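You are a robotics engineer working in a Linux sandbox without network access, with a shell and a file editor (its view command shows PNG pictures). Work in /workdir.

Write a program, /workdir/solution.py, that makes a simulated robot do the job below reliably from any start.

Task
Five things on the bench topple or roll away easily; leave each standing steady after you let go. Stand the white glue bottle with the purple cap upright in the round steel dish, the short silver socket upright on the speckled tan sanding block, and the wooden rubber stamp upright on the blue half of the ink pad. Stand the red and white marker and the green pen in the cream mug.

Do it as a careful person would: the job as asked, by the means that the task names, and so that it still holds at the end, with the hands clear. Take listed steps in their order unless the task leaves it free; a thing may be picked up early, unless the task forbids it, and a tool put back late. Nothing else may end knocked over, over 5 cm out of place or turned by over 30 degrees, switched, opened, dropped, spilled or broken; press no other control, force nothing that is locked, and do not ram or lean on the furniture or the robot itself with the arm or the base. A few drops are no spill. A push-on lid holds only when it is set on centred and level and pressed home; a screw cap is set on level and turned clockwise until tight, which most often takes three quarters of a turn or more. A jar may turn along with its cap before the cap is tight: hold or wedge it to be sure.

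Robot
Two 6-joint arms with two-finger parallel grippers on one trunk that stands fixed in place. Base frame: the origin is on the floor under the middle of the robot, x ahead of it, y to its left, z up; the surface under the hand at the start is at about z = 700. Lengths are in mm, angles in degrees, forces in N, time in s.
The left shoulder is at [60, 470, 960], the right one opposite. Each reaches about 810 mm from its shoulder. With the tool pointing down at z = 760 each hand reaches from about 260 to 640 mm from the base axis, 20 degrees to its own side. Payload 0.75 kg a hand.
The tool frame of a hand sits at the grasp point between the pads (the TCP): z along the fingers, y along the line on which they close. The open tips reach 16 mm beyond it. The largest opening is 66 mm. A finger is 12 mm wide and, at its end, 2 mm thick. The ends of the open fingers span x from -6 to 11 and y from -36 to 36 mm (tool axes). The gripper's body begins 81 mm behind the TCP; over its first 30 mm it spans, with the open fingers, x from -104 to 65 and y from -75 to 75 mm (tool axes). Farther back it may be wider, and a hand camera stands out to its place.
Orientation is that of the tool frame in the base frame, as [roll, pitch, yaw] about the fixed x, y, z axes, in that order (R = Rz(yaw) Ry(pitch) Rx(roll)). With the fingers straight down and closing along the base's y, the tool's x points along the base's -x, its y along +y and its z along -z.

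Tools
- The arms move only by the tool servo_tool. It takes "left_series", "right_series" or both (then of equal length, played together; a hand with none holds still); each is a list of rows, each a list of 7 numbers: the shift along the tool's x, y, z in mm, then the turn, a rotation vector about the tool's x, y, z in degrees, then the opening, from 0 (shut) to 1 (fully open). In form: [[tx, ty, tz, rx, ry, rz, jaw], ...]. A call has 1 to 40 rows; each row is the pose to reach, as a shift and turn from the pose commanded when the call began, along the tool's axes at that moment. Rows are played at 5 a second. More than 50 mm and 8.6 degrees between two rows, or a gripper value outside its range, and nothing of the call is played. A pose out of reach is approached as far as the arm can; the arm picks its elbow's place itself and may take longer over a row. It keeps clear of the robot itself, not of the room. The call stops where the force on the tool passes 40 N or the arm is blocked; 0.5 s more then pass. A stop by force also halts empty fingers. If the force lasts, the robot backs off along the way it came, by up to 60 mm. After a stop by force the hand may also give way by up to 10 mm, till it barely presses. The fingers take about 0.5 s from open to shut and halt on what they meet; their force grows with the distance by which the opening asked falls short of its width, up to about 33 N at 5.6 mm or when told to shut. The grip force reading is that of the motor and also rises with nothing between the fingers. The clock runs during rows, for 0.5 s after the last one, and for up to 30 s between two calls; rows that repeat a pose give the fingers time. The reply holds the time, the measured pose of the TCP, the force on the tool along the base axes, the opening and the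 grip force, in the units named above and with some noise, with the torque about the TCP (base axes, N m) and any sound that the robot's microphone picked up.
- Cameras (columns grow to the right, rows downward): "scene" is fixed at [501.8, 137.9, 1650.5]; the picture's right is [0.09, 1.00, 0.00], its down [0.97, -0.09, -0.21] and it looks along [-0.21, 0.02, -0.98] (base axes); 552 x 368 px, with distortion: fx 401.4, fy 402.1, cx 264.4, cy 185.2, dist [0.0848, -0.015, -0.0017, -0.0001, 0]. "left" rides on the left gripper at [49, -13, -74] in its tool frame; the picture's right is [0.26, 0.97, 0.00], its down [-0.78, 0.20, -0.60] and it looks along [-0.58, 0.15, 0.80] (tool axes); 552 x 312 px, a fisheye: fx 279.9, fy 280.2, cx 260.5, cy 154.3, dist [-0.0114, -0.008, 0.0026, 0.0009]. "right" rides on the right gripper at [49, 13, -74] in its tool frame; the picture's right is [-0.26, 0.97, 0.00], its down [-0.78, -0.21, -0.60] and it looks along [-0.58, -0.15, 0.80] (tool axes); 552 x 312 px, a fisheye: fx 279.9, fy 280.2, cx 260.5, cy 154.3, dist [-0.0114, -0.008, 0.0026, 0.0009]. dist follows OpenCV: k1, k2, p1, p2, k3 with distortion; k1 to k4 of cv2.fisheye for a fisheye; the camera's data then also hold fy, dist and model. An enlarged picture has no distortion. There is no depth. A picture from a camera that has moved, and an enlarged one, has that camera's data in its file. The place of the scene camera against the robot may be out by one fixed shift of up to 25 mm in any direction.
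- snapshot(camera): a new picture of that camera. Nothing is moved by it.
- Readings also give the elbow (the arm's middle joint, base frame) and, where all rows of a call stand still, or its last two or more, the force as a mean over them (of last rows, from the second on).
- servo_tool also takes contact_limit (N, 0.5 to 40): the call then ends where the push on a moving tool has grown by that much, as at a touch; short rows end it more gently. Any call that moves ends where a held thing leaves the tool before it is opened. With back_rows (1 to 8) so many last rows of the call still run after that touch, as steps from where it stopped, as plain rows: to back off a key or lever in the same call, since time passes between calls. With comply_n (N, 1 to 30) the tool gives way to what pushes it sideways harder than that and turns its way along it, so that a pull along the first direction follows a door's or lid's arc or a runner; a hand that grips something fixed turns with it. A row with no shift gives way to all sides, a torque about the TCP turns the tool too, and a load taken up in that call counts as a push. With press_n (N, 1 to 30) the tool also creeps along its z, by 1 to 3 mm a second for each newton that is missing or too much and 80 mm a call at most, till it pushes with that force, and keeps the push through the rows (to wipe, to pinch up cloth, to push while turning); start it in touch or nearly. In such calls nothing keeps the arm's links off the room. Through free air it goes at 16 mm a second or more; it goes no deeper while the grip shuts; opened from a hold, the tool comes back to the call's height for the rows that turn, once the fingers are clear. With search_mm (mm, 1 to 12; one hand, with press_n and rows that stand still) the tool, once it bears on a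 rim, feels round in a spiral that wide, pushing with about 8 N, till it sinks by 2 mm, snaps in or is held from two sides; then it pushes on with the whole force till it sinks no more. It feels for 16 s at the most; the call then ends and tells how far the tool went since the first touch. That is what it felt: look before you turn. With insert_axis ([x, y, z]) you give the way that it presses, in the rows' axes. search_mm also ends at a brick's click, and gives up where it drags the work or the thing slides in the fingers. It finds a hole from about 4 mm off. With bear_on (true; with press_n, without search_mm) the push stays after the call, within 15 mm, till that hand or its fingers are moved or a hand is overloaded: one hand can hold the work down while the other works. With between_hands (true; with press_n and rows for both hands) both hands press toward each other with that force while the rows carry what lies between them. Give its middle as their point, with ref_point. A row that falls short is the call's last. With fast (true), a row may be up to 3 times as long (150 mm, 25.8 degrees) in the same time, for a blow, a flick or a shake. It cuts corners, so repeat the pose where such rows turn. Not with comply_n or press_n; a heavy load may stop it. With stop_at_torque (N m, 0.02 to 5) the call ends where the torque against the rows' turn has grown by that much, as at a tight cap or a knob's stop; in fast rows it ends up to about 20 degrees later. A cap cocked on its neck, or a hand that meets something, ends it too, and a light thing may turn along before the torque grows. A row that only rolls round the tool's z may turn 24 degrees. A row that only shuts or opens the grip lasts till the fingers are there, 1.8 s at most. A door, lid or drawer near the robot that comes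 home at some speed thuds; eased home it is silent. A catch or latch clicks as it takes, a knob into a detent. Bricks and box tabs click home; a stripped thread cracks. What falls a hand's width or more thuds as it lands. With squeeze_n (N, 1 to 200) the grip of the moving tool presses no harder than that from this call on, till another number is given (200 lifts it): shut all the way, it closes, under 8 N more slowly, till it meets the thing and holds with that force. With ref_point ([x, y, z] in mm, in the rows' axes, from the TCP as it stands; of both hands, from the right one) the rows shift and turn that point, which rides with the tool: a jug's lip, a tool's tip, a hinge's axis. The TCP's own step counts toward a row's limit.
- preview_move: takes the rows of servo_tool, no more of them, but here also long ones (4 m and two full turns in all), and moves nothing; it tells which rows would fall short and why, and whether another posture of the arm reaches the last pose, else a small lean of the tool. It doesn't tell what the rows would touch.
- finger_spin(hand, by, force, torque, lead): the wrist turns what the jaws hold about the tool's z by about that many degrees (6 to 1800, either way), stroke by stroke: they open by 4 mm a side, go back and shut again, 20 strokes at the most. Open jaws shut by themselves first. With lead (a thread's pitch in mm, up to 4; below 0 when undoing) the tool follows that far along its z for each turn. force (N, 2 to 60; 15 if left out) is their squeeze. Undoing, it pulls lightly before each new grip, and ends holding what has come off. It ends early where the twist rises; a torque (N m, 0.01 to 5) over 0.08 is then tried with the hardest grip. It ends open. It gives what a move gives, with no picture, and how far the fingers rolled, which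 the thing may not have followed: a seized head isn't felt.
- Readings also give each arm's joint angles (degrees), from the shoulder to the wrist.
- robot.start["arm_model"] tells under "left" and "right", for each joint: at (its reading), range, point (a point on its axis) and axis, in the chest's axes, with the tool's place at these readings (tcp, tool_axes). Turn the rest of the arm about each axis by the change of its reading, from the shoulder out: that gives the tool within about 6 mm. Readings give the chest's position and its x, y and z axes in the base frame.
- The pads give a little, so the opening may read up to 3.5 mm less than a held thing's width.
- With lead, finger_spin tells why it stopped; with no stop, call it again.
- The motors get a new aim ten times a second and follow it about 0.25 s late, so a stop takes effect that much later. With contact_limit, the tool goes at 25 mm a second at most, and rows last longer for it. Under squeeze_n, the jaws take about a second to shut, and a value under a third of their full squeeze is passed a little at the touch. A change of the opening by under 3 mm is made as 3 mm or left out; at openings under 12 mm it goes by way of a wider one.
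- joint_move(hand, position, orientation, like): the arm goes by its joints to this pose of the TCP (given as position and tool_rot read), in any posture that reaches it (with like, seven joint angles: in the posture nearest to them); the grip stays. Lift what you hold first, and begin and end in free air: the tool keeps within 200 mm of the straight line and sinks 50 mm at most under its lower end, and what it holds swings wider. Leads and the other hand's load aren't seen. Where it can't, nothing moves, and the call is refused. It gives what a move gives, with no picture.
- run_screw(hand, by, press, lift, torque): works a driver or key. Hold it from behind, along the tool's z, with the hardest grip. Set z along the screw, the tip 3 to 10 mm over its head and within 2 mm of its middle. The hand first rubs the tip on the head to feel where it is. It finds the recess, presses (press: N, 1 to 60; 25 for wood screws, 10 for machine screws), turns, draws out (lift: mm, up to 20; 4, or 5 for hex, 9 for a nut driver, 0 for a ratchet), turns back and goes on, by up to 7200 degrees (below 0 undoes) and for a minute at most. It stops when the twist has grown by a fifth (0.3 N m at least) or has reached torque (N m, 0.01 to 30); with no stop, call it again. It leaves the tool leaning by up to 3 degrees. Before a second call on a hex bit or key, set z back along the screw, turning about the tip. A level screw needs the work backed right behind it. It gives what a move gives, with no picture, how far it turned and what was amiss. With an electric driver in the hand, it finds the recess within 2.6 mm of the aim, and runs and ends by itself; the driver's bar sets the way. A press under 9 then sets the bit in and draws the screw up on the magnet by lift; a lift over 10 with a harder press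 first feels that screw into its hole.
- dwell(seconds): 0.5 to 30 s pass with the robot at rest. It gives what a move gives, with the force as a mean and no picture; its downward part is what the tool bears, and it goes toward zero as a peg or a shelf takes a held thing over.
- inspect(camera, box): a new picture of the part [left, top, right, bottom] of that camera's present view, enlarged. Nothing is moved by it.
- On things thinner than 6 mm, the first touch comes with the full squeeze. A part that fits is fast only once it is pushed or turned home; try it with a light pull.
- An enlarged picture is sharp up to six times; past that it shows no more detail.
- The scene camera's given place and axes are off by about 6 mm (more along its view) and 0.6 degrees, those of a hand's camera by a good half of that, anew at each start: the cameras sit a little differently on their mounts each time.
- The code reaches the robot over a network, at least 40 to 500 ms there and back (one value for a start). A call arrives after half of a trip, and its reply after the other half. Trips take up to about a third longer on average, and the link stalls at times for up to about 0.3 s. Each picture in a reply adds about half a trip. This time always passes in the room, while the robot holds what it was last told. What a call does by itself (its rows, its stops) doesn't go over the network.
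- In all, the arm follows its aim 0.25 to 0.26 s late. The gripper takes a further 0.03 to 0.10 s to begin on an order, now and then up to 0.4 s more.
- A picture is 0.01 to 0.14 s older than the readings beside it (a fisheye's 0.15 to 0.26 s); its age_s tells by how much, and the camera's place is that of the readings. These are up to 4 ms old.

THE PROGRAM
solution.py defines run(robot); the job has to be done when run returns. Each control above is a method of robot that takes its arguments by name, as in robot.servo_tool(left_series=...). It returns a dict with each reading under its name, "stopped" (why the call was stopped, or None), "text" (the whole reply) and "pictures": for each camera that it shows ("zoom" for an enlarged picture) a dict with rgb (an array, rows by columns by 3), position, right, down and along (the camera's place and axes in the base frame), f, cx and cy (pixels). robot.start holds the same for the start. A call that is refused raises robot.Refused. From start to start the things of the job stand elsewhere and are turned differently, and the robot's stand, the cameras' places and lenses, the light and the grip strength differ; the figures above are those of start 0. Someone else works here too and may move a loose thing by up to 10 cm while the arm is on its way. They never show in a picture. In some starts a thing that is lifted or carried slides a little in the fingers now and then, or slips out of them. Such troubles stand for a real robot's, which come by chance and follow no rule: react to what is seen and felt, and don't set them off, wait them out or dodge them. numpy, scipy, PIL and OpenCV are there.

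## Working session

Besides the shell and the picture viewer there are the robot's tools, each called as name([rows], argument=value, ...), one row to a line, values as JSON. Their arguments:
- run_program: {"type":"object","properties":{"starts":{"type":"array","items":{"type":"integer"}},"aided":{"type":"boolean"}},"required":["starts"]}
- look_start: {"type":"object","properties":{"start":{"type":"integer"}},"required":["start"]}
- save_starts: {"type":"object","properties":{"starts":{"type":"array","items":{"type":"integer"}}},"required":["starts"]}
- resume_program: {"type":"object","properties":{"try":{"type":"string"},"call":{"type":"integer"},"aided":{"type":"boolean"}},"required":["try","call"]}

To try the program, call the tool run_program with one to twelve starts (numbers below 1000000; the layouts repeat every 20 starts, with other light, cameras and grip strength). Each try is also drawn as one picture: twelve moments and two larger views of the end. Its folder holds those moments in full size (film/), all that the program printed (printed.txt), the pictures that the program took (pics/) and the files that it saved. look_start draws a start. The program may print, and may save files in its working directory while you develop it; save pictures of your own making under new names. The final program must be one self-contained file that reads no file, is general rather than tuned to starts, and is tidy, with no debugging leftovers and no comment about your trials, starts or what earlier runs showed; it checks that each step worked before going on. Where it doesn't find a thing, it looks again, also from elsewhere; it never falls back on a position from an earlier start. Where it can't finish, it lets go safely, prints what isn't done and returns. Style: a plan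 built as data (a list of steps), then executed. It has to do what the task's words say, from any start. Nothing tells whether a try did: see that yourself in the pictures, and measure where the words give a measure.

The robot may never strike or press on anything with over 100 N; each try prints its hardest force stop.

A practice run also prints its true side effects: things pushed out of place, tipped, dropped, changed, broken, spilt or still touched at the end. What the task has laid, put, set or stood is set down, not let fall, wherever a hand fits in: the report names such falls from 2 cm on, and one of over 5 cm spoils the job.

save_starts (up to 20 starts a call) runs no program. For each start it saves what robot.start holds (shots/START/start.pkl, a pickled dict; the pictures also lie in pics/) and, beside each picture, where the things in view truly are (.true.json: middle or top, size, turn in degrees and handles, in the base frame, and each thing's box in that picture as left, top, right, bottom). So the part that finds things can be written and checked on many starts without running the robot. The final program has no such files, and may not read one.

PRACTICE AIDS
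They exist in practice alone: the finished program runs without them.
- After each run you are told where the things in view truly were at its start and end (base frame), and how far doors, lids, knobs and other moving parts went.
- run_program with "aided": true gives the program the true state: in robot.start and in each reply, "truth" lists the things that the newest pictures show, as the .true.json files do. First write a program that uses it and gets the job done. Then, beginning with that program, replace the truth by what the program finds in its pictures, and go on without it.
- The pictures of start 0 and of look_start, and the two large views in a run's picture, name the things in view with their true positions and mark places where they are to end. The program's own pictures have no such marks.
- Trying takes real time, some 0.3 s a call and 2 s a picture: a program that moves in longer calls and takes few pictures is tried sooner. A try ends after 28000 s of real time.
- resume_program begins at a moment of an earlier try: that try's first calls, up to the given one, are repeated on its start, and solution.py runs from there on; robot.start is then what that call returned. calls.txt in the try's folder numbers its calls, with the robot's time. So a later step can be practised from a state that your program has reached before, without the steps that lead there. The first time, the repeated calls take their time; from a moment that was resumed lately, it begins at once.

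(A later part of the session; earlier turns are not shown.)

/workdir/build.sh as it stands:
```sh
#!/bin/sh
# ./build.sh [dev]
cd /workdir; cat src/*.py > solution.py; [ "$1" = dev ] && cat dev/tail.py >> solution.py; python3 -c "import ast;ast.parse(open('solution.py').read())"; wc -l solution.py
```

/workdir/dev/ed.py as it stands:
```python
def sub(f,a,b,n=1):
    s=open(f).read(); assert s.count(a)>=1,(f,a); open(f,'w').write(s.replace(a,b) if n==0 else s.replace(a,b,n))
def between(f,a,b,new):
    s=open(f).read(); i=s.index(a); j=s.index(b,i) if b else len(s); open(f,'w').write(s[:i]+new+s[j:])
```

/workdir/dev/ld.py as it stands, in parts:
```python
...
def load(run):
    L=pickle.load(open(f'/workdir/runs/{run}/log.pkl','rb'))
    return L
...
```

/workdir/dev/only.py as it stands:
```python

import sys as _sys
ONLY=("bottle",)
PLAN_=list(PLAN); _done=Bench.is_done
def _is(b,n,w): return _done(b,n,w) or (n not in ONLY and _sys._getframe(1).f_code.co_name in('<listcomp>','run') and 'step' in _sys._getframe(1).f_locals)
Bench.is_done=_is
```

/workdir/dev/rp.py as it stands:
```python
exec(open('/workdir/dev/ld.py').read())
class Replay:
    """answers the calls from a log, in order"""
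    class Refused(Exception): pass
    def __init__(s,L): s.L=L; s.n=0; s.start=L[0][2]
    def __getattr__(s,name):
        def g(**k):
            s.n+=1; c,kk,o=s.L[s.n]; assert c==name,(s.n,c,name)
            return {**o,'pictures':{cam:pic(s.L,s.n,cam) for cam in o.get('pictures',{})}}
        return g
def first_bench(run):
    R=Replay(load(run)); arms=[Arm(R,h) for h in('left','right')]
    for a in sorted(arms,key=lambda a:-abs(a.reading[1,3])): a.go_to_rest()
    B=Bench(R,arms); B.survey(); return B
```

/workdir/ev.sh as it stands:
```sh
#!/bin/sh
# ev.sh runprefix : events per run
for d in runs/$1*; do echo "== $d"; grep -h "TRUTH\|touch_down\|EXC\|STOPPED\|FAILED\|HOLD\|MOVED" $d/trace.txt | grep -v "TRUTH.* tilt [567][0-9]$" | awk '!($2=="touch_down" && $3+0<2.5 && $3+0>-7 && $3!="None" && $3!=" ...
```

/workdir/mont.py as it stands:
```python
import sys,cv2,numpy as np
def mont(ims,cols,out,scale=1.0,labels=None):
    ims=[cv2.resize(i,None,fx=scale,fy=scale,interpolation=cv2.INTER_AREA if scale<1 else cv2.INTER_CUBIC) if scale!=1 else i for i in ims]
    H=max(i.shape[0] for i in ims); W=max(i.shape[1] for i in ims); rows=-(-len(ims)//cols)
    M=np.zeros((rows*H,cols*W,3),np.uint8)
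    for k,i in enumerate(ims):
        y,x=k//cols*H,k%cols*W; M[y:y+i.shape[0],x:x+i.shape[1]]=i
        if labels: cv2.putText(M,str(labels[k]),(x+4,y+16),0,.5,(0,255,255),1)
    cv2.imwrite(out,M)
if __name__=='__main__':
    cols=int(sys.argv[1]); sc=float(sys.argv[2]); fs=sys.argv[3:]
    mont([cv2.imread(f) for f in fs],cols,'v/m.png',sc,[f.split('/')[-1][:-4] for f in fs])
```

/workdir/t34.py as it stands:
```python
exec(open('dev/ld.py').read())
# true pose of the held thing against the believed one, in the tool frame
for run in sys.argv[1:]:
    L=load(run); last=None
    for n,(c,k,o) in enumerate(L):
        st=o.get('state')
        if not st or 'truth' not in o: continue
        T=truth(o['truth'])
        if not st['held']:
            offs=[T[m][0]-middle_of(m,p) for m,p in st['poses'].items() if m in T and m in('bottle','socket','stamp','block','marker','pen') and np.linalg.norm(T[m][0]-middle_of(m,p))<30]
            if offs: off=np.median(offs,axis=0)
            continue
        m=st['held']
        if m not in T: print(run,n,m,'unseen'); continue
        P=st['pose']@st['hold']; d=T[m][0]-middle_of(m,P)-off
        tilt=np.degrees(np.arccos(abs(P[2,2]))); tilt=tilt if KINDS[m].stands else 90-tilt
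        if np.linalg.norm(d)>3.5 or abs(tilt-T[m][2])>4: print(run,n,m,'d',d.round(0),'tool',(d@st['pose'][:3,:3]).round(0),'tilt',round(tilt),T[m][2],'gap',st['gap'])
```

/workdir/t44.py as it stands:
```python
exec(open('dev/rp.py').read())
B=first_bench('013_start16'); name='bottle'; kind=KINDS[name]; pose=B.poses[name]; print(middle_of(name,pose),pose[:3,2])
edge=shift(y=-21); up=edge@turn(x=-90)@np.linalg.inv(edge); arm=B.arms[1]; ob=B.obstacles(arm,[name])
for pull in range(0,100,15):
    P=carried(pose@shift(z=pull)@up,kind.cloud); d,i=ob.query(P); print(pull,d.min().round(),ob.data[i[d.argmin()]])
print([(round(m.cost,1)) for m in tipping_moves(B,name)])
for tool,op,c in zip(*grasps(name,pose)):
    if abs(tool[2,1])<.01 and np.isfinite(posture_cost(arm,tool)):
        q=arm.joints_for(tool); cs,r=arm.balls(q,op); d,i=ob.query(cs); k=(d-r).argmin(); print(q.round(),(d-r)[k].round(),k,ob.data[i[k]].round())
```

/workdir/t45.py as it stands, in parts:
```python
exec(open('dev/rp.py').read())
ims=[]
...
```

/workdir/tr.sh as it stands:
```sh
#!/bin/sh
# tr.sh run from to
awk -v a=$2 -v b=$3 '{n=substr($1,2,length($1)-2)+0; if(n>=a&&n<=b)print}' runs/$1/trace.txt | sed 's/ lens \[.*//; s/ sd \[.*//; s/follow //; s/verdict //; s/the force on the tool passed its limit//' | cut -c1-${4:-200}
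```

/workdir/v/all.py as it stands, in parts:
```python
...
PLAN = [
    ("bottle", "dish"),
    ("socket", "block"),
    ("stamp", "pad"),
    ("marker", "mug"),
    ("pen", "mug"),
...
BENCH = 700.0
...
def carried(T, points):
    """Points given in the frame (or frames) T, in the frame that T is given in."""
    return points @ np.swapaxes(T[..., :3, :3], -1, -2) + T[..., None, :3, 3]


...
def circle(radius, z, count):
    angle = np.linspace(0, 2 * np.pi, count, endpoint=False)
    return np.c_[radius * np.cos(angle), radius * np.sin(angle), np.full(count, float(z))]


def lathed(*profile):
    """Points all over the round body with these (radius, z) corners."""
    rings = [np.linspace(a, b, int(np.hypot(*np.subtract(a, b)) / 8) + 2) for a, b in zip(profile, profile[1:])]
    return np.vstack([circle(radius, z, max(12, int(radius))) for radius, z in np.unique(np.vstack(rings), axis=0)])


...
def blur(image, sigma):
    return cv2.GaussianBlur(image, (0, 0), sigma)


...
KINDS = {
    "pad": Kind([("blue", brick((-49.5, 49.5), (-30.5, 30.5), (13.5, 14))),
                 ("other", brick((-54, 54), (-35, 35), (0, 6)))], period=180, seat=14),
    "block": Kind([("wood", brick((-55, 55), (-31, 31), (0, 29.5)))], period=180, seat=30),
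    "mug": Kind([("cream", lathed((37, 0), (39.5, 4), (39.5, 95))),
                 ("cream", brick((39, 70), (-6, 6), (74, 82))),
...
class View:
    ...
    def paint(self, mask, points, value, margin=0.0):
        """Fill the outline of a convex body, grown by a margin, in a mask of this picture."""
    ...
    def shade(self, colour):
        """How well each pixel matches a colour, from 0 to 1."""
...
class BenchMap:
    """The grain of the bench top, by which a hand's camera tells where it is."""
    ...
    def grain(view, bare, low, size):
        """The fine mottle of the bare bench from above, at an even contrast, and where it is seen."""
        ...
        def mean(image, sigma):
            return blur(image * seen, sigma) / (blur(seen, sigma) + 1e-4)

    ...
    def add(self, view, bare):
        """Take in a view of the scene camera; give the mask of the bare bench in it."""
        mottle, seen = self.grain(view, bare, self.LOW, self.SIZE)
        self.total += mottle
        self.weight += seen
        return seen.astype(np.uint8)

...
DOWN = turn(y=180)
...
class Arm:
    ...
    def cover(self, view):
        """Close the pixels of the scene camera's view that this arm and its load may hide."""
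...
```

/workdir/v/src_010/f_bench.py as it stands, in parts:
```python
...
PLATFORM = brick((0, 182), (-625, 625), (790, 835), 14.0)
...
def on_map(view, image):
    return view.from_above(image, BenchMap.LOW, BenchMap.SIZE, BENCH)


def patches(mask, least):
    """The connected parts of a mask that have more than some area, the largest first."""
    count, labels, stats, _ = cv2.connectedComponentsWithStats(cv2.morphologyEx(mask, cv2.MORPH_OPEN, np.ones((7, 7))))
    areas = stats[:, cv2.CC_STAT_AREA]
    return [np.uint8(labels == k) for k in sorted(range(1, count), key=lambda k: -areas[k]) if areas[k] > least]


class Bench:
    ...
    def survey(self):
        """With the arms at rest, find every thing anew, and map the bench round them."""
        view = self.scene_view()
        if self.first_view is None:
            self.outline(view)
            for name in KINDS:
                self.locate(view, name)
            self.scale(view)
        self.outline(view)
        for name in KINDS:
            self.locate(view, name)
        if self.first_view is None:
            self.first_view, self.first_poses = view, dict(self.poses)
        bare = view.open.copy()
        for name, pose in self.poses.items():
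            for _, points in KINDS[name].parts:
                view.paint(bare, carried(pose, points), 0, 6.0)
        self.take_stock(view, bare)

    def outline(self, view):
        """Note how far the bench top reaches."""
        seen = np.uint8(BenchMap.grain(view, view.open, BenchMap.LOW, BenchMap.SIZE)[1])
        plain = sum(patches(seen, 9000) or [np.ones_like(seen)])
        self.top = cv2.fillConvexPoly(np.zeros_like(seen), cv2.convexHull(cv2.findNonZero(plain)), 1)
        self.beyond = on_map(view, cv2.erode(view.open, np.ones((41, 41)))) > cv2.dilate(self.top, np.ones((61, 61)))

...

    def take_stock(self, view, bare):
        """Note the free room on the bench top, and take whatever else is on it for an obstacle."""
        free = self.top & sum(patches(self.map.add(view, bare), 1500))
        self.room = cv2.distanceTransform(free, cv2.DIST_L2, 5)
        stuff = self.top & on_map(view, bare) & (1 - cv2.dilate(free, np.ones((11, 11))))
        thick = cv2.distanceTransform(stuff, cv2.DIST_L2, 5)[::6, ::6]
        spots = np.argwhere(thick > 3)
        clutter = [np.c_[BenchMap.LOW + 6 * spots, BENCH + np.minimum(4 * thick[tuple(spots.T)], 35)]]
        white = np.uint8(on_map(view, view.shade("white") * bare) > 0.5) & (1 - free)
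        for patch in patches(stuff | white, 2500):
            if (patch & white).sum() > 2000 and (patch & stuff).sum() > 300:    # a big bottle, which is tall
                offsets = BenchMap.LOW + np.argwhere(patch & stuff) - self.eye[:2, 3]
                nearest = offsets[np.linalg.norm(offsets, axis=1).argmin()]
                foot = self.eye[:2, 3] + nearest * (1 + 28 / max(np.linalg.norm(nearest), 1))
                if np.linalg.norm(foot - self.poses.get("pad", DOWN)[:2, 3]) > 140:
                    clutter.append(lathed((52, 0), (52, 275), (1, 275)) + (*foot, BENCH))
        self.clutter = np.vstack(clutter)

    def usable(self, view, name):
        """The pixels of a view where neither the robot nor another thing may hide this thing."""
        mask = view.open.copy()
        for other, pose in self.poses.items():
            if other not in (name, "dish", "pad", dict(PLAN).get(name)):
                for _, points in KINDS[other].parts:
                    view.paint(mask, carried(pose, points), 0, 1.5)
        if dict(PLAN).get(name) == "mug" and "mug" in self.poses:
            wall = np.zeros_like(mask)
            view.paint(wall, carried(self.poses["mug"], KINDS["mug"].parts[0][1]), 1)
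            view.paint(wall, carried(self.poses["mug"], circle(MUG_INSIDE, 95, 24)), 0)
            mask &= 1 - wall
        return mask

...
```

View /workdir/v/m.png

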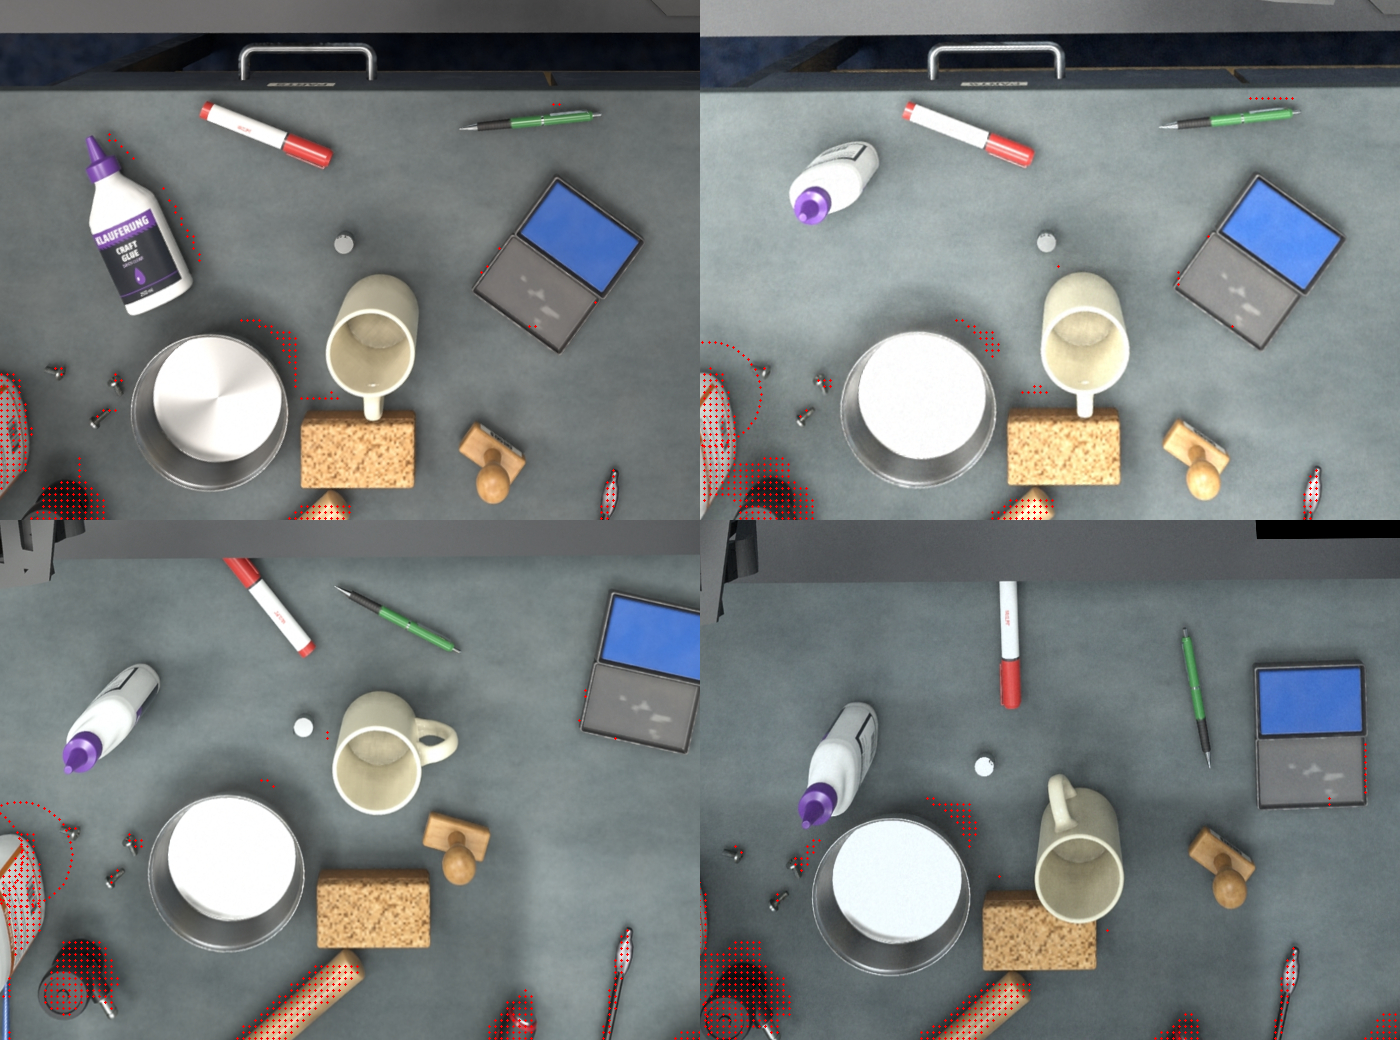

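```bash
cd /workdir && python3 - <<'E'
exec(open('/workdir/dev/ed.py').read())
f='src/f_bench.py'
sub(f,'''        bare = view.open.copy()
        for name, pose in self.poses.items():
            for _, points in KINDS[name].parts:
                view.paint(bare, carried(pose, points), 0, 6.0)
        self.take_stock(view, bare)
''','''        self.take_stock(view)

    def bare(self, view, names, margin):
        """The open pixels of a view that some things, each with a margin, don't cover."""
        mask = view.open.copy()
        for name in names:
            for _, points in KINDS[name].parts:
                view.paint(mask, carried(self.poses[name], points), 0, margin)
        return mask
''')
sub(f,'''    def take_stock(self, view, bare):''','''    def take_stock(self, view):''')
sub(f,'''        free = self.top & sum(patches(self.map.add(view, bare), 1500))
''','''        free = self.top & sum(patches(self.map.add(view, self.bare(view, self.poses, 6.0)), 1500))
        bare = self.bare(view, self.poses, 22.0)    # clear of the things' shadows too
''')
sub(f,'''        mask = view.open.copy()
        for other, pose in self.poses.items():
            if other not in (name, "dish", "pad", dict(PLAN).get(name)):
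                for _, points in KINDS[other].parts:
                    view.paint(mask, carried(pose, points), 0, 1.5)
''','''        mask = self.bare(view, self.poses.keys() - {name, "dish", "pad", dict(PLAN).get(name)}, 1.5)
''')
E
cat > t46.py <<'E'
exec(open('dev/rp.py').read())
for run in sys.argv[1:]:
    B=first_bench(run); view=B.first_view; self=B
    free = self.top & sum(patches(BenchMap().add(view, self.bare(view, self.poses, 6.0)), 1500)); bare = self.bare(view, self.poses, 22.0)
    stuff = self.top & on_map(view, bare) & (1 - cv2.dilate(free, np.ones((11, 11))))
    white = np.uint8(on_map(view, view.shade("white") * bare) > 0.5) & (1 - free)
    tall=B.clutter[B.clutter[:,2]>970]
    print(run,'want',(B.poses['dish'][:2,3]+(30,-220)).round(),'tall',tall[:,:2].mean(0).round() if len(tall) else None,len(tall),[(int((p&white).sum()),int((p&stuff).sum()),tuple((np.argwhere(p).mean(0)+BenchMap.LOW).astype(int).tolist())) for p in patches(stuff|white,1000) if (p&white).sum()>300],flush=True)
E
R=$(ls runs | grep "^011\|^013\|^009\|^008"); python3 t46.py $(echo $R | cut -d' ' -f1-10) > v/a.txt & python3 t46.py $(echo $R | cut -d' ' -f11-) > v/b.txt; wait; cat v/a.txt v/b.txt
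```

```text
008_start5 want [693. -90.] tall None 0 [(1592, 13585, (852, 30)), (844, 749, (905, 45))]
008_start6 want [ 536. -256.] tall [ 669. -326.] 224 [(8077, 47457, (446, -369)), (764, 14694, (721, -46)), (1760, 9381, (580, -218))]
008_start7 want [ 590. -472.] tall [ 687. -540.] 672 [(3117, 16080, (650, -456)), (382, 13220, (771, -260)), (3198, 6458, (666, -585)), (2821, 921, (663, -708))]
008_start8 want [ 576. -213.] tall [ 553. -230.] 448 [(11435, 19909, (708, -284)), (2376, 9764, (638, -169))]
009_start10 want [ 536. -498.] tall None 0 [(850, 14654, (732, -297)), (1509, 9647, (591, -455))]
009_start11 want [ 531. -507.] tall [ 624. -419.] 224 [(12623, 57752, (517, -581)), (397, 19014, (752, 12)), (987, 15950, (722, -299))]
009_start12 want [ 593. -467.] tall [ 569. -463.] 224 [(542, 103883, (262, -199)), (11794, 21087, (622, -498))]
009_start13 want [ 540. -204.] tall None 0 [(1104, 4798, (588, -192)), (1037, 3925, (575, -274))]
009_start14 want [ 528. -456.] tall [ 620. -367.] 224 [(14734, 33144, (606, -512)), (948, 14854, (722, -255))]
009_start9 want [ 574. -465.] tall [ 666. -379.] 224 [(978, 15578, (775, -273)), (4794, 12811, (617, -448))]
011_start20 want [ 582. -210.] tall [ 618. -356.] 224 [(657, 15153, (650, -189)), (990, 15057, (774, -7)), (7556, 11654, (601, -401)), (423, 3272, (675, -696))]
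011_start35 want [ 530. -472.] tall [ 621. -385.] 224 [(15691, 40624, (644, -506)), (1699, 26149, (384, -596)), (949, 14836, (722, -268))]
011_start36 want [ 578. -193.] tall [ 524. -271.] 448 [(22783, 44361, (620, -492)), (16164, 40485, (679, -224)), (788, 14550, (782, -1))]
011_start37 want [ 532. -557.] tall [ 565. -565.] 448 [(2503, 28675, (697, -555)), (1047, 15135, (728, -357)), (5304, 5829, (577, -701))]
011_start38 want [ 519. -445.] tall [ 495. -463.] 448 [(11451, 18382, (655, -544)), (392, 12704, (712, -248)), (2617, 6500, (579, -440))]
011_start39 want [ 577. -419.] tall [ 517. -492.] 224 [(6266, 42117, (465, -545))]
011_start41 want [ 592. -206.] tall [ 683. -121.] 224 [(495, 96957, (290, -243)), (8429, 21706, (646, -239)), (894, 15204, (786, -6))]
011_start42 want [ 533. -249.] tall [ 499. -246.] 224 [(403, 14599, (726, -46)), (4606, 11566, (570, -272)), (1229, 0, (608, -330))]
011_start43 want [ 542. -476.] tall [ 669. -498.] 224 [(3776, 12966, (706, -570)), (1166, 13440, (603, -436)), (395, 2254, (529, -539))]
011_start44 want [ 527. -257.] tall [ 574. -256.] 224 [(7907, 66941, (423, -407)), (302, 5255, (715, 226))]
013_start16 want [ 581. -216.] tall None 0 [(1465, 6129, (603, -215))]
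```

```bash
cd /workdir && cat > t47.py <<'E'
exec(open('dev/rp.py').read())
for run in sys.argv[1:]:
    B=first_bench(run); view=B.first_view; self=B
    free = self.top & sum(patches(BenchMap().add(view, self.bare(view, self.poses, 6.0)), 1500)); bare = self.bare(view, self.poses, 22.0)
    pickle.dump(dict(rgb=on_map(view,view.rgb),white=on_map(view, view.shade("white") * bare),bare=on_map(view,bare),free=free,top=B.top,eye=B.eye,dish=B.poses['dish'],pad=B.poses['pad']),open(f'v/sp_{run}.pkl','wb'))
E
R=$(ls runs | grep "^011\|^013\|^009\|^008"); python3 t47.py $(echo $R | cut -d' ' -f1-10) & python3 t47.py $(echo $R | cut -d' ' -f11-); wait
cat > t48.py <<'E'
exec(open('dev/ld.py').read())
ims=[]
for f in sorted(glob.glob('v/sp_*.pkl')):
    D=pickle.load(open(f,'rb')); want=D['dish'][:2,3]+(30,-220); im=D['rgb'][:,:,::-1].copy()
    white=np.uint8(D['white']>0.5)&(1-D['free'])&D['top']
    o=[]
    for patch in patches(cv2.morphologyEx(white,cv2.MORPH_CLOSE,np.ones((15,15))),1200):
        offsets=BenchMap.LOW+np.argwhere(patch)-D['eye'][:2,3]; nearest=offsets[np.linalg.norm(offsets,axis=1).argmin()]
        foot=D['eye'][:2,3]+nearest*(1+20/max(np.linalg.norm(nearest),1))
        if np.linalg.norm(foot-D['pad'][:2,3])>140:
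            o.append((int(patch.sum()),(foot-want).round().tolist())); cv2.circle(im,(foot-BenchMap.LOW).astype(int)[::-1],52,(0,0,255),2)
        cv2.drawContours(im,cv2.findContours(patch,0,2)[0],-1,(0,255,0),1)
    print(f[5:-4],o)
    c=(want-BenchMap.LOW).astype(int); cv2.circle(im,c[::-1],4,(255,0,0),-1); im=cv2.copyMakeBorder(im,200,200,200,200,0); ims.append(cv2.resize(im[c[0]:c[0]+400,c[1]:c[1]+400],(200,200),interpolation=cv2.INTER_AREA))
cv2.imwrite('v/m.png',np.vstack([np.hstack(ims[i:i+7]) for i in range(0,21,7)]))
E
python3 t48.py
```

```text
008_start5 [(1910, [146.0, 58.0]), (1508, [201.0, 129.0])]
008_start6 [(11878, [13.0, -3.0])]
008_start7 [(5674, [-7.0, -9.0]), (3508, [-33.0, -102.0]), (1593, [98.0, -209.0])]
008_start8 [(11630, [-25.0, -8.0]), (4981, [156.0, -110.0])]
009_start10 [(1678, [-19.0, -6.0])]
009_start11 [(5314, [43.0, -180.0]), (5157, [54.0, -44.0]), (2931, [-18.0, -11.0])]
009_start12 [(12419, [-34.0, -12.0])]
009_start13 [(4577, [12.0, -11.0])]
009_start14 [(10725, [-21.0, -8.0]), (6281, [61.0, -184.0])]
009_start9 [(2841, [-22.0, -13.0])]
011_start20 [(6793, [48.0, -196.0])]
011_start35 [(11271, [-17.0, 1.0]), (5262, [37.0, -126.0]), (1464, [-61.0, -200.0])]
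011_start36 [(11937, [-21.0, -17.0]), (5235, [139.0, -117.0]), (4943, [107.0, -229.0]), (3449, [-57.0, -361.0]), (1823, [-29.0, -284.0])]
011_start37 [(3418, [-18.0, -10.0]), (2264, [-24.0, -88.0]), (1639, [105.0, -163.0])]
011_start38 [(11487, [-25.0, -7.0]), (5759, [157.0, -148.0])]
011_start39 [(5149, [43.0, -142.0]), (1720, [-48.0, -71.0])]
011_start41 [(4369, [44.0, -131.0]), (2759, [-24.0, -9.0]), (2202, [-28.0, -67.0])]
011_start42 [(6304, [-20.0, -3.0])]
011_start43 [(4143, [-7.0, -9.0]), (2230, [172.0, -157.0])]
011_start44 [(7846, [38.0, -1.0])]
013_start16 [(3901, [-12.0, -9.0])]
```

View /workdir/v/m.png

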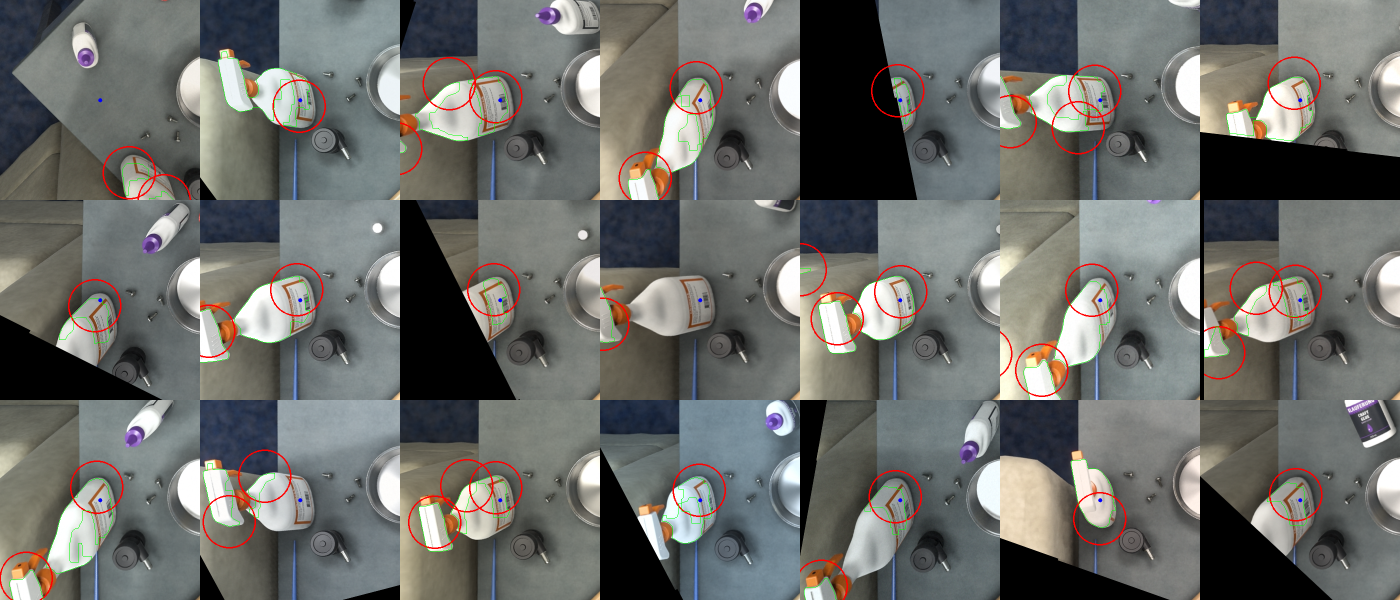

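```bash
cd /workdir && python3 - <<'E'
exec(open('/workdir/dev/ed.py').read())
f='src/f_bench.py'
between(f,'        white = np.uint8(on_map','        self.clutter = np.vstack','''        white = np.uint8(on_map(view, view.shade("white") * bare) > 0.4) & self.top & (1 - free)
        for patch in patches(cv2.morphologyEx(white, cv2.MORPH_CLOSE, np.ones((15, 15))), 1200):    # a tall bottle
            nearest = min(BenchMap.LOW + np.argwhere(patch)[::5] - self.eye[:2, 3], key=np.linalg.norm)
            foot = self.eye[:2, 3] + nearest * (1 + 35 / max(np.linalg.norm(nearest), 1))
            if np.linalg.norm(foot - self.poses.get("pad", DOWN)[:2, 3]) > 140:     # and not a glare on the pad's lid
                clutter.append(lathed((52, 0), (52, 275), (1, 275)) + (*foot, BENCH))
''')
sub(f,'''        seen = np.uint8(BenchMap.grain(view, view.open, BenchMap.LOW, BenchMap.SIZE)[1])
''','''        grey = np.uint8(blur(view.shade("cream"), 3.0) < 0.6) & view.open
        seen = np.uint8(BenchMap.grain(view, grey, BenchMap.LOW, BenchMap.SIZE)[1])
''')
E
cat > t49.py <<'E'
exec(open('dev/rp.py').read())
for run in sys.argv[1:]:
    B=first_bench(run); v=B.first_view; im=on_map(v,v.rgb)[:,:,::-1].copy()
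    cv2.drawContours(im,cv2.findContours(B.top,0,2)[0],-1,(0,255,0),5)
    cv2.drawContours(im,cv2.findContours(np.uint8(B.room>45),1,2)[0],-1,(255,255,0),4)
    for p in B.clutter[B.clutter[:,2]>970]: cv2.circle(im,(p[:2]-BenchMap.LOW).astype(int)[::-1],3,(0,0,255),-1)
    if len(B.poses)<9: print(run,list(B.poses))
    cv2.putText(im,run[4:],(10,60),0,2,(0,255,255),4); cv2.imwrite(f'v/top_{run}.png',cv2.resize(im,(375,200),interpolation=cv2.INTER_AREA))
E
rm -f v/top_*; R=$(ls runs | grep "^011\|^009\|^008"); python3 t49.py $(echo $R | cut -d' ' -f1-10) & python3 t49.py $(echo $R | cut -d' ' -f11-); wait
python3 -c "
import cv2,glob,numpy as np
I=[cv2.imread(f) for f in sorted(glob.glob('v/top_*'))]
cv2.imwrite('v/m.png',np.vstack([np.hstack(I[i:i+4]) for i in range(0,20,4)]))"
```

```text
(no output)
```

View /workdir/v/m.png

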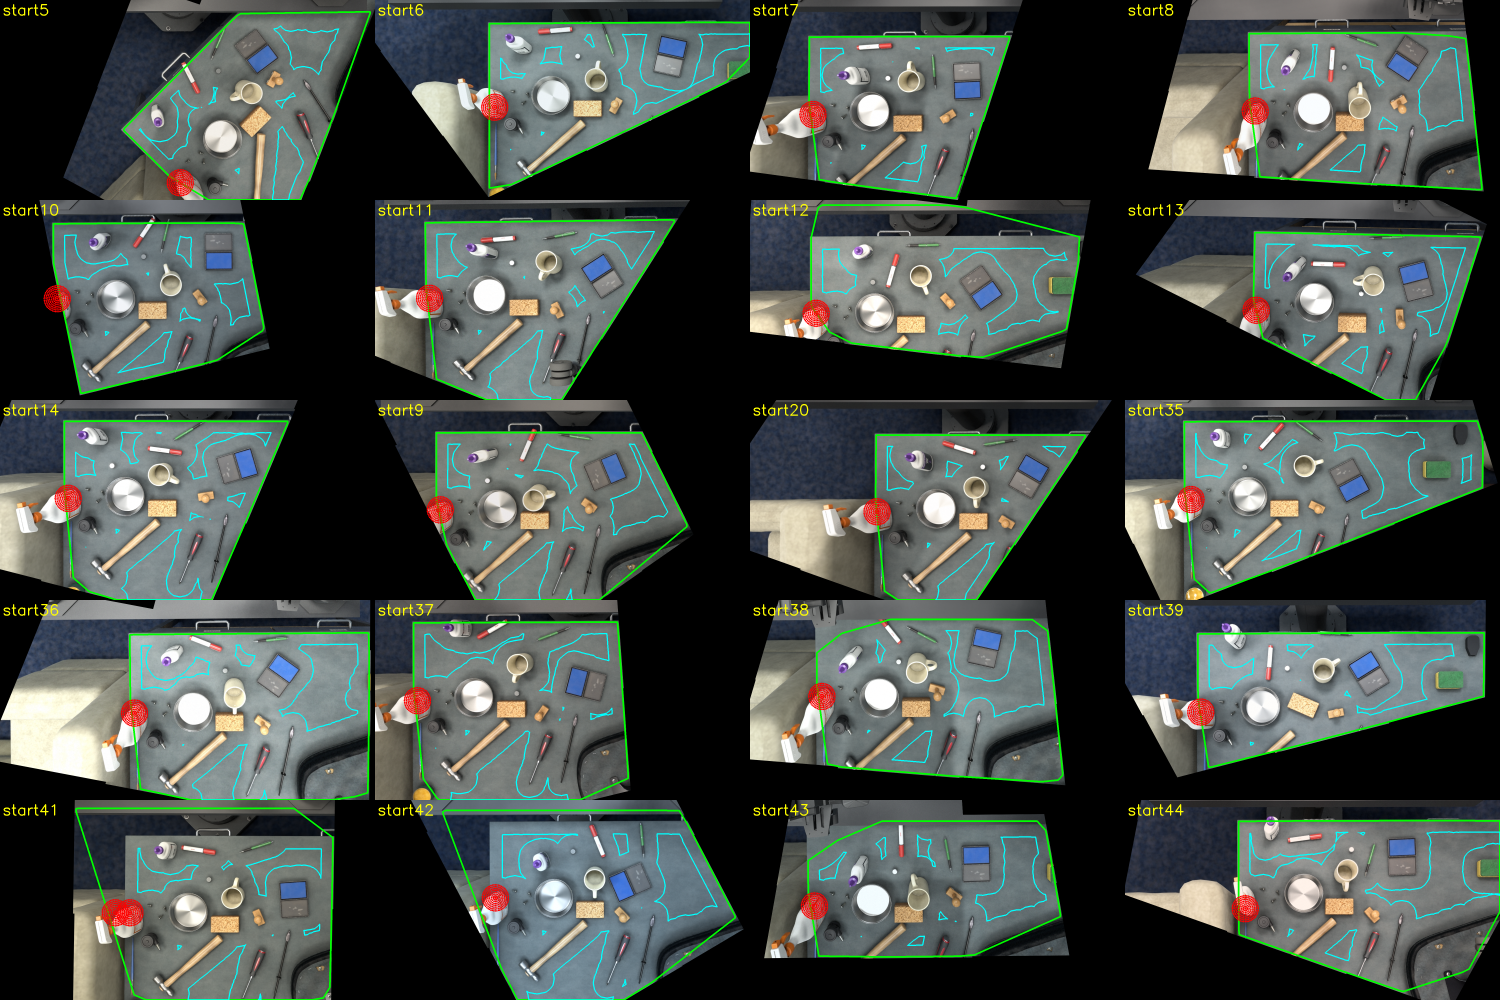

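```bash
cd /workdir && python3 - <<'E'
exec(open('/workdir/dev/ed.py').read())
f='src/f_bench.py'
sub(f,'''< 0.6) & view.open
''','''< 0.6) & view.open
        view.paint(grey, PLATFORM, 0, 8.0)
''')
E
python3 t44.py | head -10; ./build.sh dev; cat dev/only.py >> solution.py
```

```text
[368.44 -84.61 721.  ] [-0.91 -0.42  0.  ]
0 2.0 [485.9  -29.67 735.  ]
15 13.0 [483.69 -29.74 742.  ]
30 28.0 [483.69 -29.74 742.  ]
45 43.0 [483.69 -29.74 742.  ]
60 58.0 [483.69 -29.74 742.  ]
75 73.0 [483.69 -29.74 742.  ]
90 88.0 [483.69 -29.74 742.  ]
[np.float64(inf), np.float64(inf), np.float64(inf), np.float64(inf), np.float64(inf), np.float64(inf), np.float64(inf), np.float64(2.2), np.float64(1.8), np.float64(3.7), np.float64(inf), np.float64(inf), np.float64(inf), np.float64(inf), np.float64(inf), np.float64(inf)]
[ 63.  36. 117. -84.  18. -62.] -20.0 21 [ 182. -153.  790.]
1748 solution.py
```

resume_program(try="010_start16", call=33, aided=true)

```text
start 16: the program ran to its end; ended at 277 s after 104 calls; force stops 0; side effects: none; picture: runs/014_start16/film.png
truly, at the start (base frame, mm): glue bottle middle [323.0, -65.0, 787.0], turned 107.0 degrees; screw dish top [550.0, 10.0, 714.0], turned -90.0 degrees; 19 mm socket middle [399.0, 135.0, 714.0], turned -86.0 degrees; sanding block middle [600.0, 150.0, 715.0], turned -90.0 degrees; rubber stamp middle [607.0, 281.0, 739.0], turned -125.0 degrees; ink pad top [393.0, 367.0, 714.0], turned -126.0 degrees; marker pen middle [293.0, 58.0, 709.0], turned 69.0 degrees; mug middle [488.0, 170.0, 747.0], turned 0.0 degrees; pen middle [279.0, 319.0, 705.0], turned -84.0 degrees; ink pad middle [422.0, 346.0, 708.0], turned -126.0 degrees; steel parts dish middle [550.0, 10.0, 721.0],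 turned -90.0 degrees; spare plate screw middle [544.0, -92.0, 704.0], turned -70.0 degrees; spray bottle middle [580.0, -210.0, 835.0], turned 10.0 degrees; spare plate screw middle [528.0, -154.0, 704.0], turned 170.0 degrees; spare plate screw middle [574.0, -108.0, 704.0], turned 40.0 degrees; parts drawer middle [417.0, 80.0, 591.0], slid to 0.0 (shut 0.0, open 330.0)
truly, at the end (base frame, mm): glue bottle middle [552.0, 8.0, 801.0], turned 109.0 degrees; screw dish top [550.0, 10.0, 714.0], turned -90.0 degrees; 19 mm socket middle [399.0, 135.0, 714.0], turned -86.0 degrees; sanding block middle [600.0, 150.0, 715.0], turned -90.0 degrees; rubber stamp middle [607.0, 281.0, 739.0], turned -125.0 degrees; ink pad top [393.0, 367.0, 714.0], turned -126.0 degrees; marker pen middle [293.0, 58.0, 709.0], turned 69.0 degrees; mug middle [488.0, 170.0, 747.0], turned 0.0 degrees; pen middle [279.0, 319.0, 705.0], turned -84.0 degrees
truly, parts that move: parts drawer slides from 0 (shut) to 330 (open) mm: 0 at the start, 0 to 0 on the way, 0 at the end; spray bottle trigger turns from 0 (shut) to 20 (open) degrees: -0 at the start, -0 to -0 on the way, -0 at the end; spare castor wheel turns from 0 (shut) to 360 (open) degrees: -0 at the start, -0 to -0 on the way, -0 at the end
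done: all five things stand in their places
calls 100 time 276.2 real 371
```

```bash
cd /workdir && ./ev.sh 014; ./build.sh dev; sed 's/ONLY=("bottle",)/ONLY=("stamp",)/' dev/only.py >> solution.py
```

```text
== runs/014_start16
[29] TRUTH glue bottle [452 -38 789] -> [462 -32 787] tilt 0;

1748 solution.py
```

resume_program(try="010_start15", call=99, aided=true)

```text
start 15: the program ran to its end; ended at 829 s after 364 calls; force stops 0; side effects: socket was dropped, not set down; picture: runs/015_start15/film.png
truly, at the start (base frame, mm): glue bottle middle [279.0, -335.0, 787.0], turned 1.0 degrees; screw dish top [500.0, -240.0, 714.0], turned -90.0 degrees; 19 mm socket middle [388.0, -256.0, 714.0], turned -87.0 degrees; sanding block middle [550.0, -100.0, 715.0], turned -90.0 degrees; rubber stamp middle [547.0, 28.0, 739.0], turned 64.0 degrees; ink pad top [474.0, 175.0, 714.0], turned 118.0 degrees; marker pen middle [268.0, -150.0, 709.0], turned 138.0 degrees; mug middle [378.0, -7.0, 747.0], turned 105.0 degrees; pen middle [248.0, -3.0, 705.0], turned 54.0 degrees; ink pad middle [442.0, 158.0, 708.0], turned 118.0 degrees; spray bottle trigger middle [494.0, -466.0, 925.0], turned to -0.0 degrees (shut 0.0, open 20.0); steel parts dish middle [500.0, -240.0, 721.0], turned -90.0 degrees; spray bottle middle [530.0, -460.0, 835.0], turned 10.0 degrees; cross-head screwdriver middle [753.0, 6.0, 711.0], turned -22.0 degrees; parts drawer middle [367.0, -170.0, 591.0], slid to 0.0 (shut 0.0, open 330.0)
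truly, at the end (base frame, mm): glue bottle middle [281.0, -333.0, 787.0], turned 2.0 degrees; screw dish top [500.0, -240.0, 714.0], turned -90.0 degrees; 19 mm socket middle [357.0, -247.0, 714.0], turned -151.0 degrees; sanding block middle [550.0, -100.0, 715.0], turned -90.0 degrees; rubber stamp middle [468.0, 177.0, 753.0], turned -62.0 degrees; ink pad top [476.0, 173.0, 714.0], turned 118.0 degrees; marker pen middle [268.0, -150.0, 709.0], turned 138.0 degrees; mug middle [345.0, -66.0, 747.0], turned 105.0 degrees; pen middle [248.0, -3.0, 705.0], turned 54.0 degrees
truly, parts that move: spray bottle trigger turns from 0 (shut) to 20 (open) degrees: -0 at the start, -0 to -0 on the way, -0 at the end; parts drawer slides from 0 (shut) to 330 (open) mm: 0 at the start, 0 to 0 on the way, 0 at the end; spare castor wheel turns from 0 (shut) to 360 (open) degrees: -0 at the start, -0 to -0 on the way, -0 at the end; tool drawer slides from 0 (shut) to 330 (open) mm: 0 at the start, 0 to 0 on the way, 0 at the end; raised staple slides from 0 (shut) to 4 (open) mm: 0 at the start, 0 to 0 on the way, 0 at the end; third castor wheel turns from 0 (shut) to 360 (open) degrees: -0 at the start, -0 to -0 on the way, -0 at the end
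stamp to pad: a pose is out of the arm's reach
stamp to pad: the pad isn't where it was
stamp to pad: the pad isn't where it was
done: all five things stand in their places
calls 360 time 828.1 real 1244
```

resume_program(try="010_start19", call=99, aided=true)

```text
start 19: the program ran to its end; ended at 491 s after 162 calls; force stops 0; side effects: socket tipped; socket was dropped, not set down; picture: runs/016_start19/film.png
truly, at the start (base frame, mm): glue bottle middle [288.0, -280.0, 787.0], turned -22.0 degrees; screw dish top [550.0, -190.0, 714.0], turned -90.0 degrees; 19 mm socket middle [399.0, -90.0, 714.0], turned -57.0 degrees; sanding block middle [546.0, -27.0, 715.0], turned -114.0 degrees; rubber stamp middle [578.0, 101.0, 739.0], turned -79.0 degrees; ink pad top [389.0, 215.0, 714.0], turned -59.0 degrees; marker pen middle [376.0, -162.0, 709.0], turned -5.0 degrees; mug middle [409.0, 67.0, 747.0], turned 123.0 degrees; pen middle [260.0, 102.0, 705.0], turned 85.0 degrees; spray bottle trigger middle [544.0, -416.0, 925.0], turned to -0.0 degrees (shut 0.0, open 20.0); ink pad middle [420.0, 234.0, 708.0], turned -59.0 degrees; steel parts dish middle [550.0, -190.0, 721.0], turned -90.0 degrees; spray bottle middle [580.0, -410.0, 835.0], turned 10.0 degrees; spare plate screw middle [543.0, -292.0, 704.0], turned -70.0 degrees; spare plate screw middle [528.0, -354.0, 704.0], turned 170.0 degrees
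truly, at the end (base frame, mm): glue bottle middle [291.0, -279.0, 787.0], turned -24.0 degrees; screw dish top [550.0, -190.0, 714.0], turned -90.0 degrees; 19 mm socket middle [434.0, 4.0, 712.0], turned 121.0 degrees; sanding block middle [546.0, -27.0, 715.0], turned -114.0 degrees; rubber stamp middle [380.0, 221.0, 753.0], turned 123.0 degrees; ink pad top [389.0, 215.0, 714.0], turned -58.0 degrees; marker pen middle [376.0, -162.0, 709.0], turned -5.0 degrees; mug middle [409.0, 67.0, 747.0], turned 123.0 degrees; pen middle [260.0, 102.0, 705.0], turned 85.0 degrees
truly, parts that move: spray bottle trigger turns from 0 (shut) to 20 (open) degrees: -0 at the start, -0 to -0 on the way, -0 at the end; parts drawer slides from 0 (shut) to 330 (open) mm: 0 at the start, 0 to 0 on the way, 0 at the end; spare castor wheel turns from 0 (shut) to 360 (open) degrees: -0 at the start, -0 to -0 on the way, -0 at the end; tool drawer slides from 0 (shut) to 330 (open) mm: 0 at the start, 0 to 0 on the way, 0 at the end
done: all five things stand in their places
calls 158 time 489.6 real 709
```

```bash
cd /workdir && cat > ts.sh <<'E'
#!/bin/sh
# ts.sh run from to : short trace
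./tr.sh $1 $2 $3 400 | grep -v "scene None\|scene True\|believe True\|felt\|set_fingers" | sed 's/ dq \[[^]]*\]//; s/ h \[[^]]*\]//; s/ miss \[[^]]*\]//; s/ gap [0-9.]*//; s/ F \[.*//; s/survey .*/survey/; s/ shown / /; s/ score / /' | cut -c1-${4:-120} | tr '\n' ';'; echo
E
chmod +x ts.sh; ./ts.sh 015_start15 0 200 | cut -c1-9000; echo; python3 t34.py 015_start15 016_start19
```

```text
[10] survey;[10] plan_move stamp->None left cost 6.9 tilt 20>20 q [-42 51 77 -21 38 -35] [-40 42 97 -4 61 83];[11] l p40 at [345 166 952];[14] TRUTH mug [378 -7 747] -> [345 -66 747] tilt 0;[14] l p40 at [443 95 812];[15] stamp hand True 0.53 1.00 d [-2.9 4.1 0.0];[16] l p12 at [443 81 775];[17] stamp hand True 0.51 1.00 d [-1.7 4.9 0.0];[19] l p12 at [444 72 748];[20] stamp hand None 0.48 1.00 d [-3.5 5.0 0.0];[21] spot stamp 0.43 0.48 [485 64 738] z1.00;[21] spot stamp 0.81 1.00 [464 61 716] z0.00;[23] l p40 at [446 69 807];[25] l p40 at [70 292 1080];[34] spot mug 0.78 1.00 [369 -83 748] z1.00;[34] survey;[34] plan_move stamp->pad left cost 2.2 tilt 30>-60 q [-60 52 79 44 42 -100] [-58 49 93 77 61 41];[37] l p40 at [394 50 801];[38] stamp hand True 0.81 1.00 d [2.8 0.6 0.0];[39] l p12 at [418 54 767];[40] stamp hand True 0.85 1.00 d [0.6 0.0 0.0];[42] l p12 at [432 56 742];[43] stamp hand True 0.87 1.00 d [0.0 0.0 0.0];[44] l p12 at [444 56 727];[45] l p12 at [445 55 727];[46] l p12 at [444 56 726];[47] l p12 at [445 56 726];[48] look FAILED;[49] spot stamp 0.51 0.49 [650 -123 722] z-0.31;[50] TRUTH ink pad [474 175 714] -> [476 170 715] tilt None;[50] TRUTH ink pad [442 159 708] -> [445 152 709] tilt 1;[52] l p12 touch at [446 64 736];[55] l p28 at [444 70 790];[57] l p28 at [484 169 836];[58] l p28 at [482 170 802];[59] pad hand None 0.37 0.24 d [-4.0 9.9 0.0];[62] l p12 at [485 170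 795];[63] pad hand None 0.35 0.23 d [-2.5 7.5 0.0];[74] touch_down 1.2 after [-0.8 3.9 1.3];[76] l p12 touch at [413 138 818];[78] l p40 at [411 138 851];[79] l p40 at [68 290 1080];[88] spot stamp 0.60 1.00 [495 172 736] z-0.31;[88] survey;[88] plan_move stamp->pad left cost 4.7 tilt 52>-55 q [-23 42 117 -119 35 155] [-25 38 117 -121 35 -28];[91] l p40 at [452 258 789];[92] stamp hand True 0.61 0.89 d [0.6 -2.6 0.0];[93] l p12 at [466 228 767];[94] stamp hand True 0.61 0.91 d [-0.2 -0.5 0.0];[96] l p12 at [477 209 750];[97] stamp hand None 0.49 0.91 d [0.5 -1.3 0.0];[99] l p12 at [485 193 736];[100] look FAILED;[104] l p12 touch at [487 191 750];[105] HOLD stamp [-1.9 4.0 7.1] [-0.0 -12.0 -0.0];[107] l p28 at [487 190 782];[109] l p28 at [494 174 806];[110] pad hand None 0.49 0.51 d [-8.2 -4.4 0.0];[113] l p12 at [495 174 799];[114] pad hand True 0.48 0.27 d [-0.9 -0.9 0.0];[127] touch_down None after [-9.2 5.2 -9.1];[128] l p12 at [493 173 807];[129] l p28 at [494 173 808];[130] pad hand True 0.50 0.47 d [-7.8 -4.1 0.0];[132] l p12 at [496 173 798];[133] pad hand True 0.51 0.51 d [-9.0 -4.7 0.0];[146] touch_down None after [-8.8 4.7 -9.2];[147] l p12 at [493 173 807];[148] l p28 at [495 173 808];[149] pad hand True 0.49 0.27 d [0.3 0.0 0.0];[151] l p12 at [495 175 798];[152] pad hand True 0.50 0.27 d [0.6 0.0 0.0];[164] touch_down None after [-10.0 5.4 -9.1];[165] l p12 at [495 173 809];[166] l p28 at [494 173 809];[167] pad hand True 0.50 0.27 d [0.6 0.3 0.0];[169] l p12 at [493 173 797];[170] pad hand True 0.46 0.25 d [0.6 0.0 0.0];[182] touch_down None after [-11.0 4.6 -9.2];[183] l p12 at [495 173 808];[184] l p28 at [497 172 911];[186] l p28 at [520 62 853];[187] l p28 at [520 61 753];[190] l p12 at [521 59 745];[198] touch_down 13.0 after [-0.2 -0.7 13.5];[199]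 TRUTH rubber stamp [518 61 745] -> [516 61 739] tilt 0;[200] l p12 touch at [464 60 801];

015_start15 105 stamp d [1. 1. 9.] tool [-7.  1. -6.] tilt 60 0 gap 28.9
015_start15 110 stamp d [-2.  7. -2.] tool [-5. -2. -6.] tilt 2 120 gap 28.9
015_start15 114 stamp d [-3.  7. -2.] tool [-5. -1. -6.] tilt 1 120 gap 28.9
015_start15 130 stamp d [-2.  7. -2.] tool [-5. -2. -6.] tilt 0 120 gap 28.9
015_start15 133 stamp d [-2.  7. -2.] tool [-4. -2. -6.] tilt 0 120 gap 28.9
015_start15 149 stamp d [-2.  7. -2.] tool [-5. -1. -6.] tilt 0 120 gap 28.9
015_start15 152 stamp d [-2.  7. -2.] tool [-4. -1. -6.] tilt 0 120 gap 28.9
015_start15 167 stamp d [-2.  7. -2.] tool [-5. -2. -5.] tilt 0 120 gap 28.9
015_start15 170 stamp d [-2.  7. -2.] tool [-4. -2. -6.] tilt 0 120 gap 28.9
015_start15 188 stamp d [ 0. -1.  8.] tool [-5. -1. -6.] tilt 72 12 gap 28.9
015_start15 191 stamp d [0. 0. 8.] tool [-5.  0. -6.] tilt 72 12 gap 28.9
015_start15 275 stamp d [-2.  5. 18.] tool [ -9.   1. -17.] tilt 72 0 gap 28.9
015_start15 280 stamp d [-2.  6. -9.] tool [-11.  -1.  -2.] tilt 84 108 gap 28.9
015_start15 287 stamp d [ -9.   0. -22.] tool [-21.  -1.  11.] tilt 42 84 gap 28.9
015_start15 289 stamp d [-11.   7. -20.] tool [-21.  -0.  11.] tilt 33 75 gap 28.9
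015_start15 292 stamp d [-12.   7. -21.] tool [-22.  -1.  11.] tilt 33 75 gap 28.9
015_start15 325 stamp d [-5.  2. -0.] tool [ 4. -1. -4.] tilt 72 108 gap 29.5
015_start15 331 stamp d [1. 2. 5.] tool [ 3. -2. -5.] tilt 0 1 gap 29.5
015_start15 334 stamp d [1. 2. 6.] tool [ 4. -2. -5.] tilt 0 1 gap 29.5
016_start19 26 stamp d [-1. -0.  0.] tool [-1. -1. -0.] tilt 72 109 gap 29.6
016_start19 32 stamp d [ 1.  2. -1.] tool [1. 1. 1.] tilt 72 106 gap 29.6
016_start19 36 stamp d [ 0.  2. -1.] tool [2. 1. 1.] tilt 72 107 gap 29.6
016_start19 73 stamp d [-1.  0. -1.] tool [ 1. -0.  0.] tilt 72 109 gap 30.0
016_start19 78 stamp d [-1.  0. -1.] tool [ 1. -1.  1.] tilt 72 108 gap 30.0
016_start19 81 stamp d [-1. -0. -2.] tool [ 1. -1.  1.] tilt 72 108 gap 30.0
016_start19 121 stamp d [-2. -0. -1.] tool [ 1. -2. -0.] tilt 72 108 gap 30.0
```

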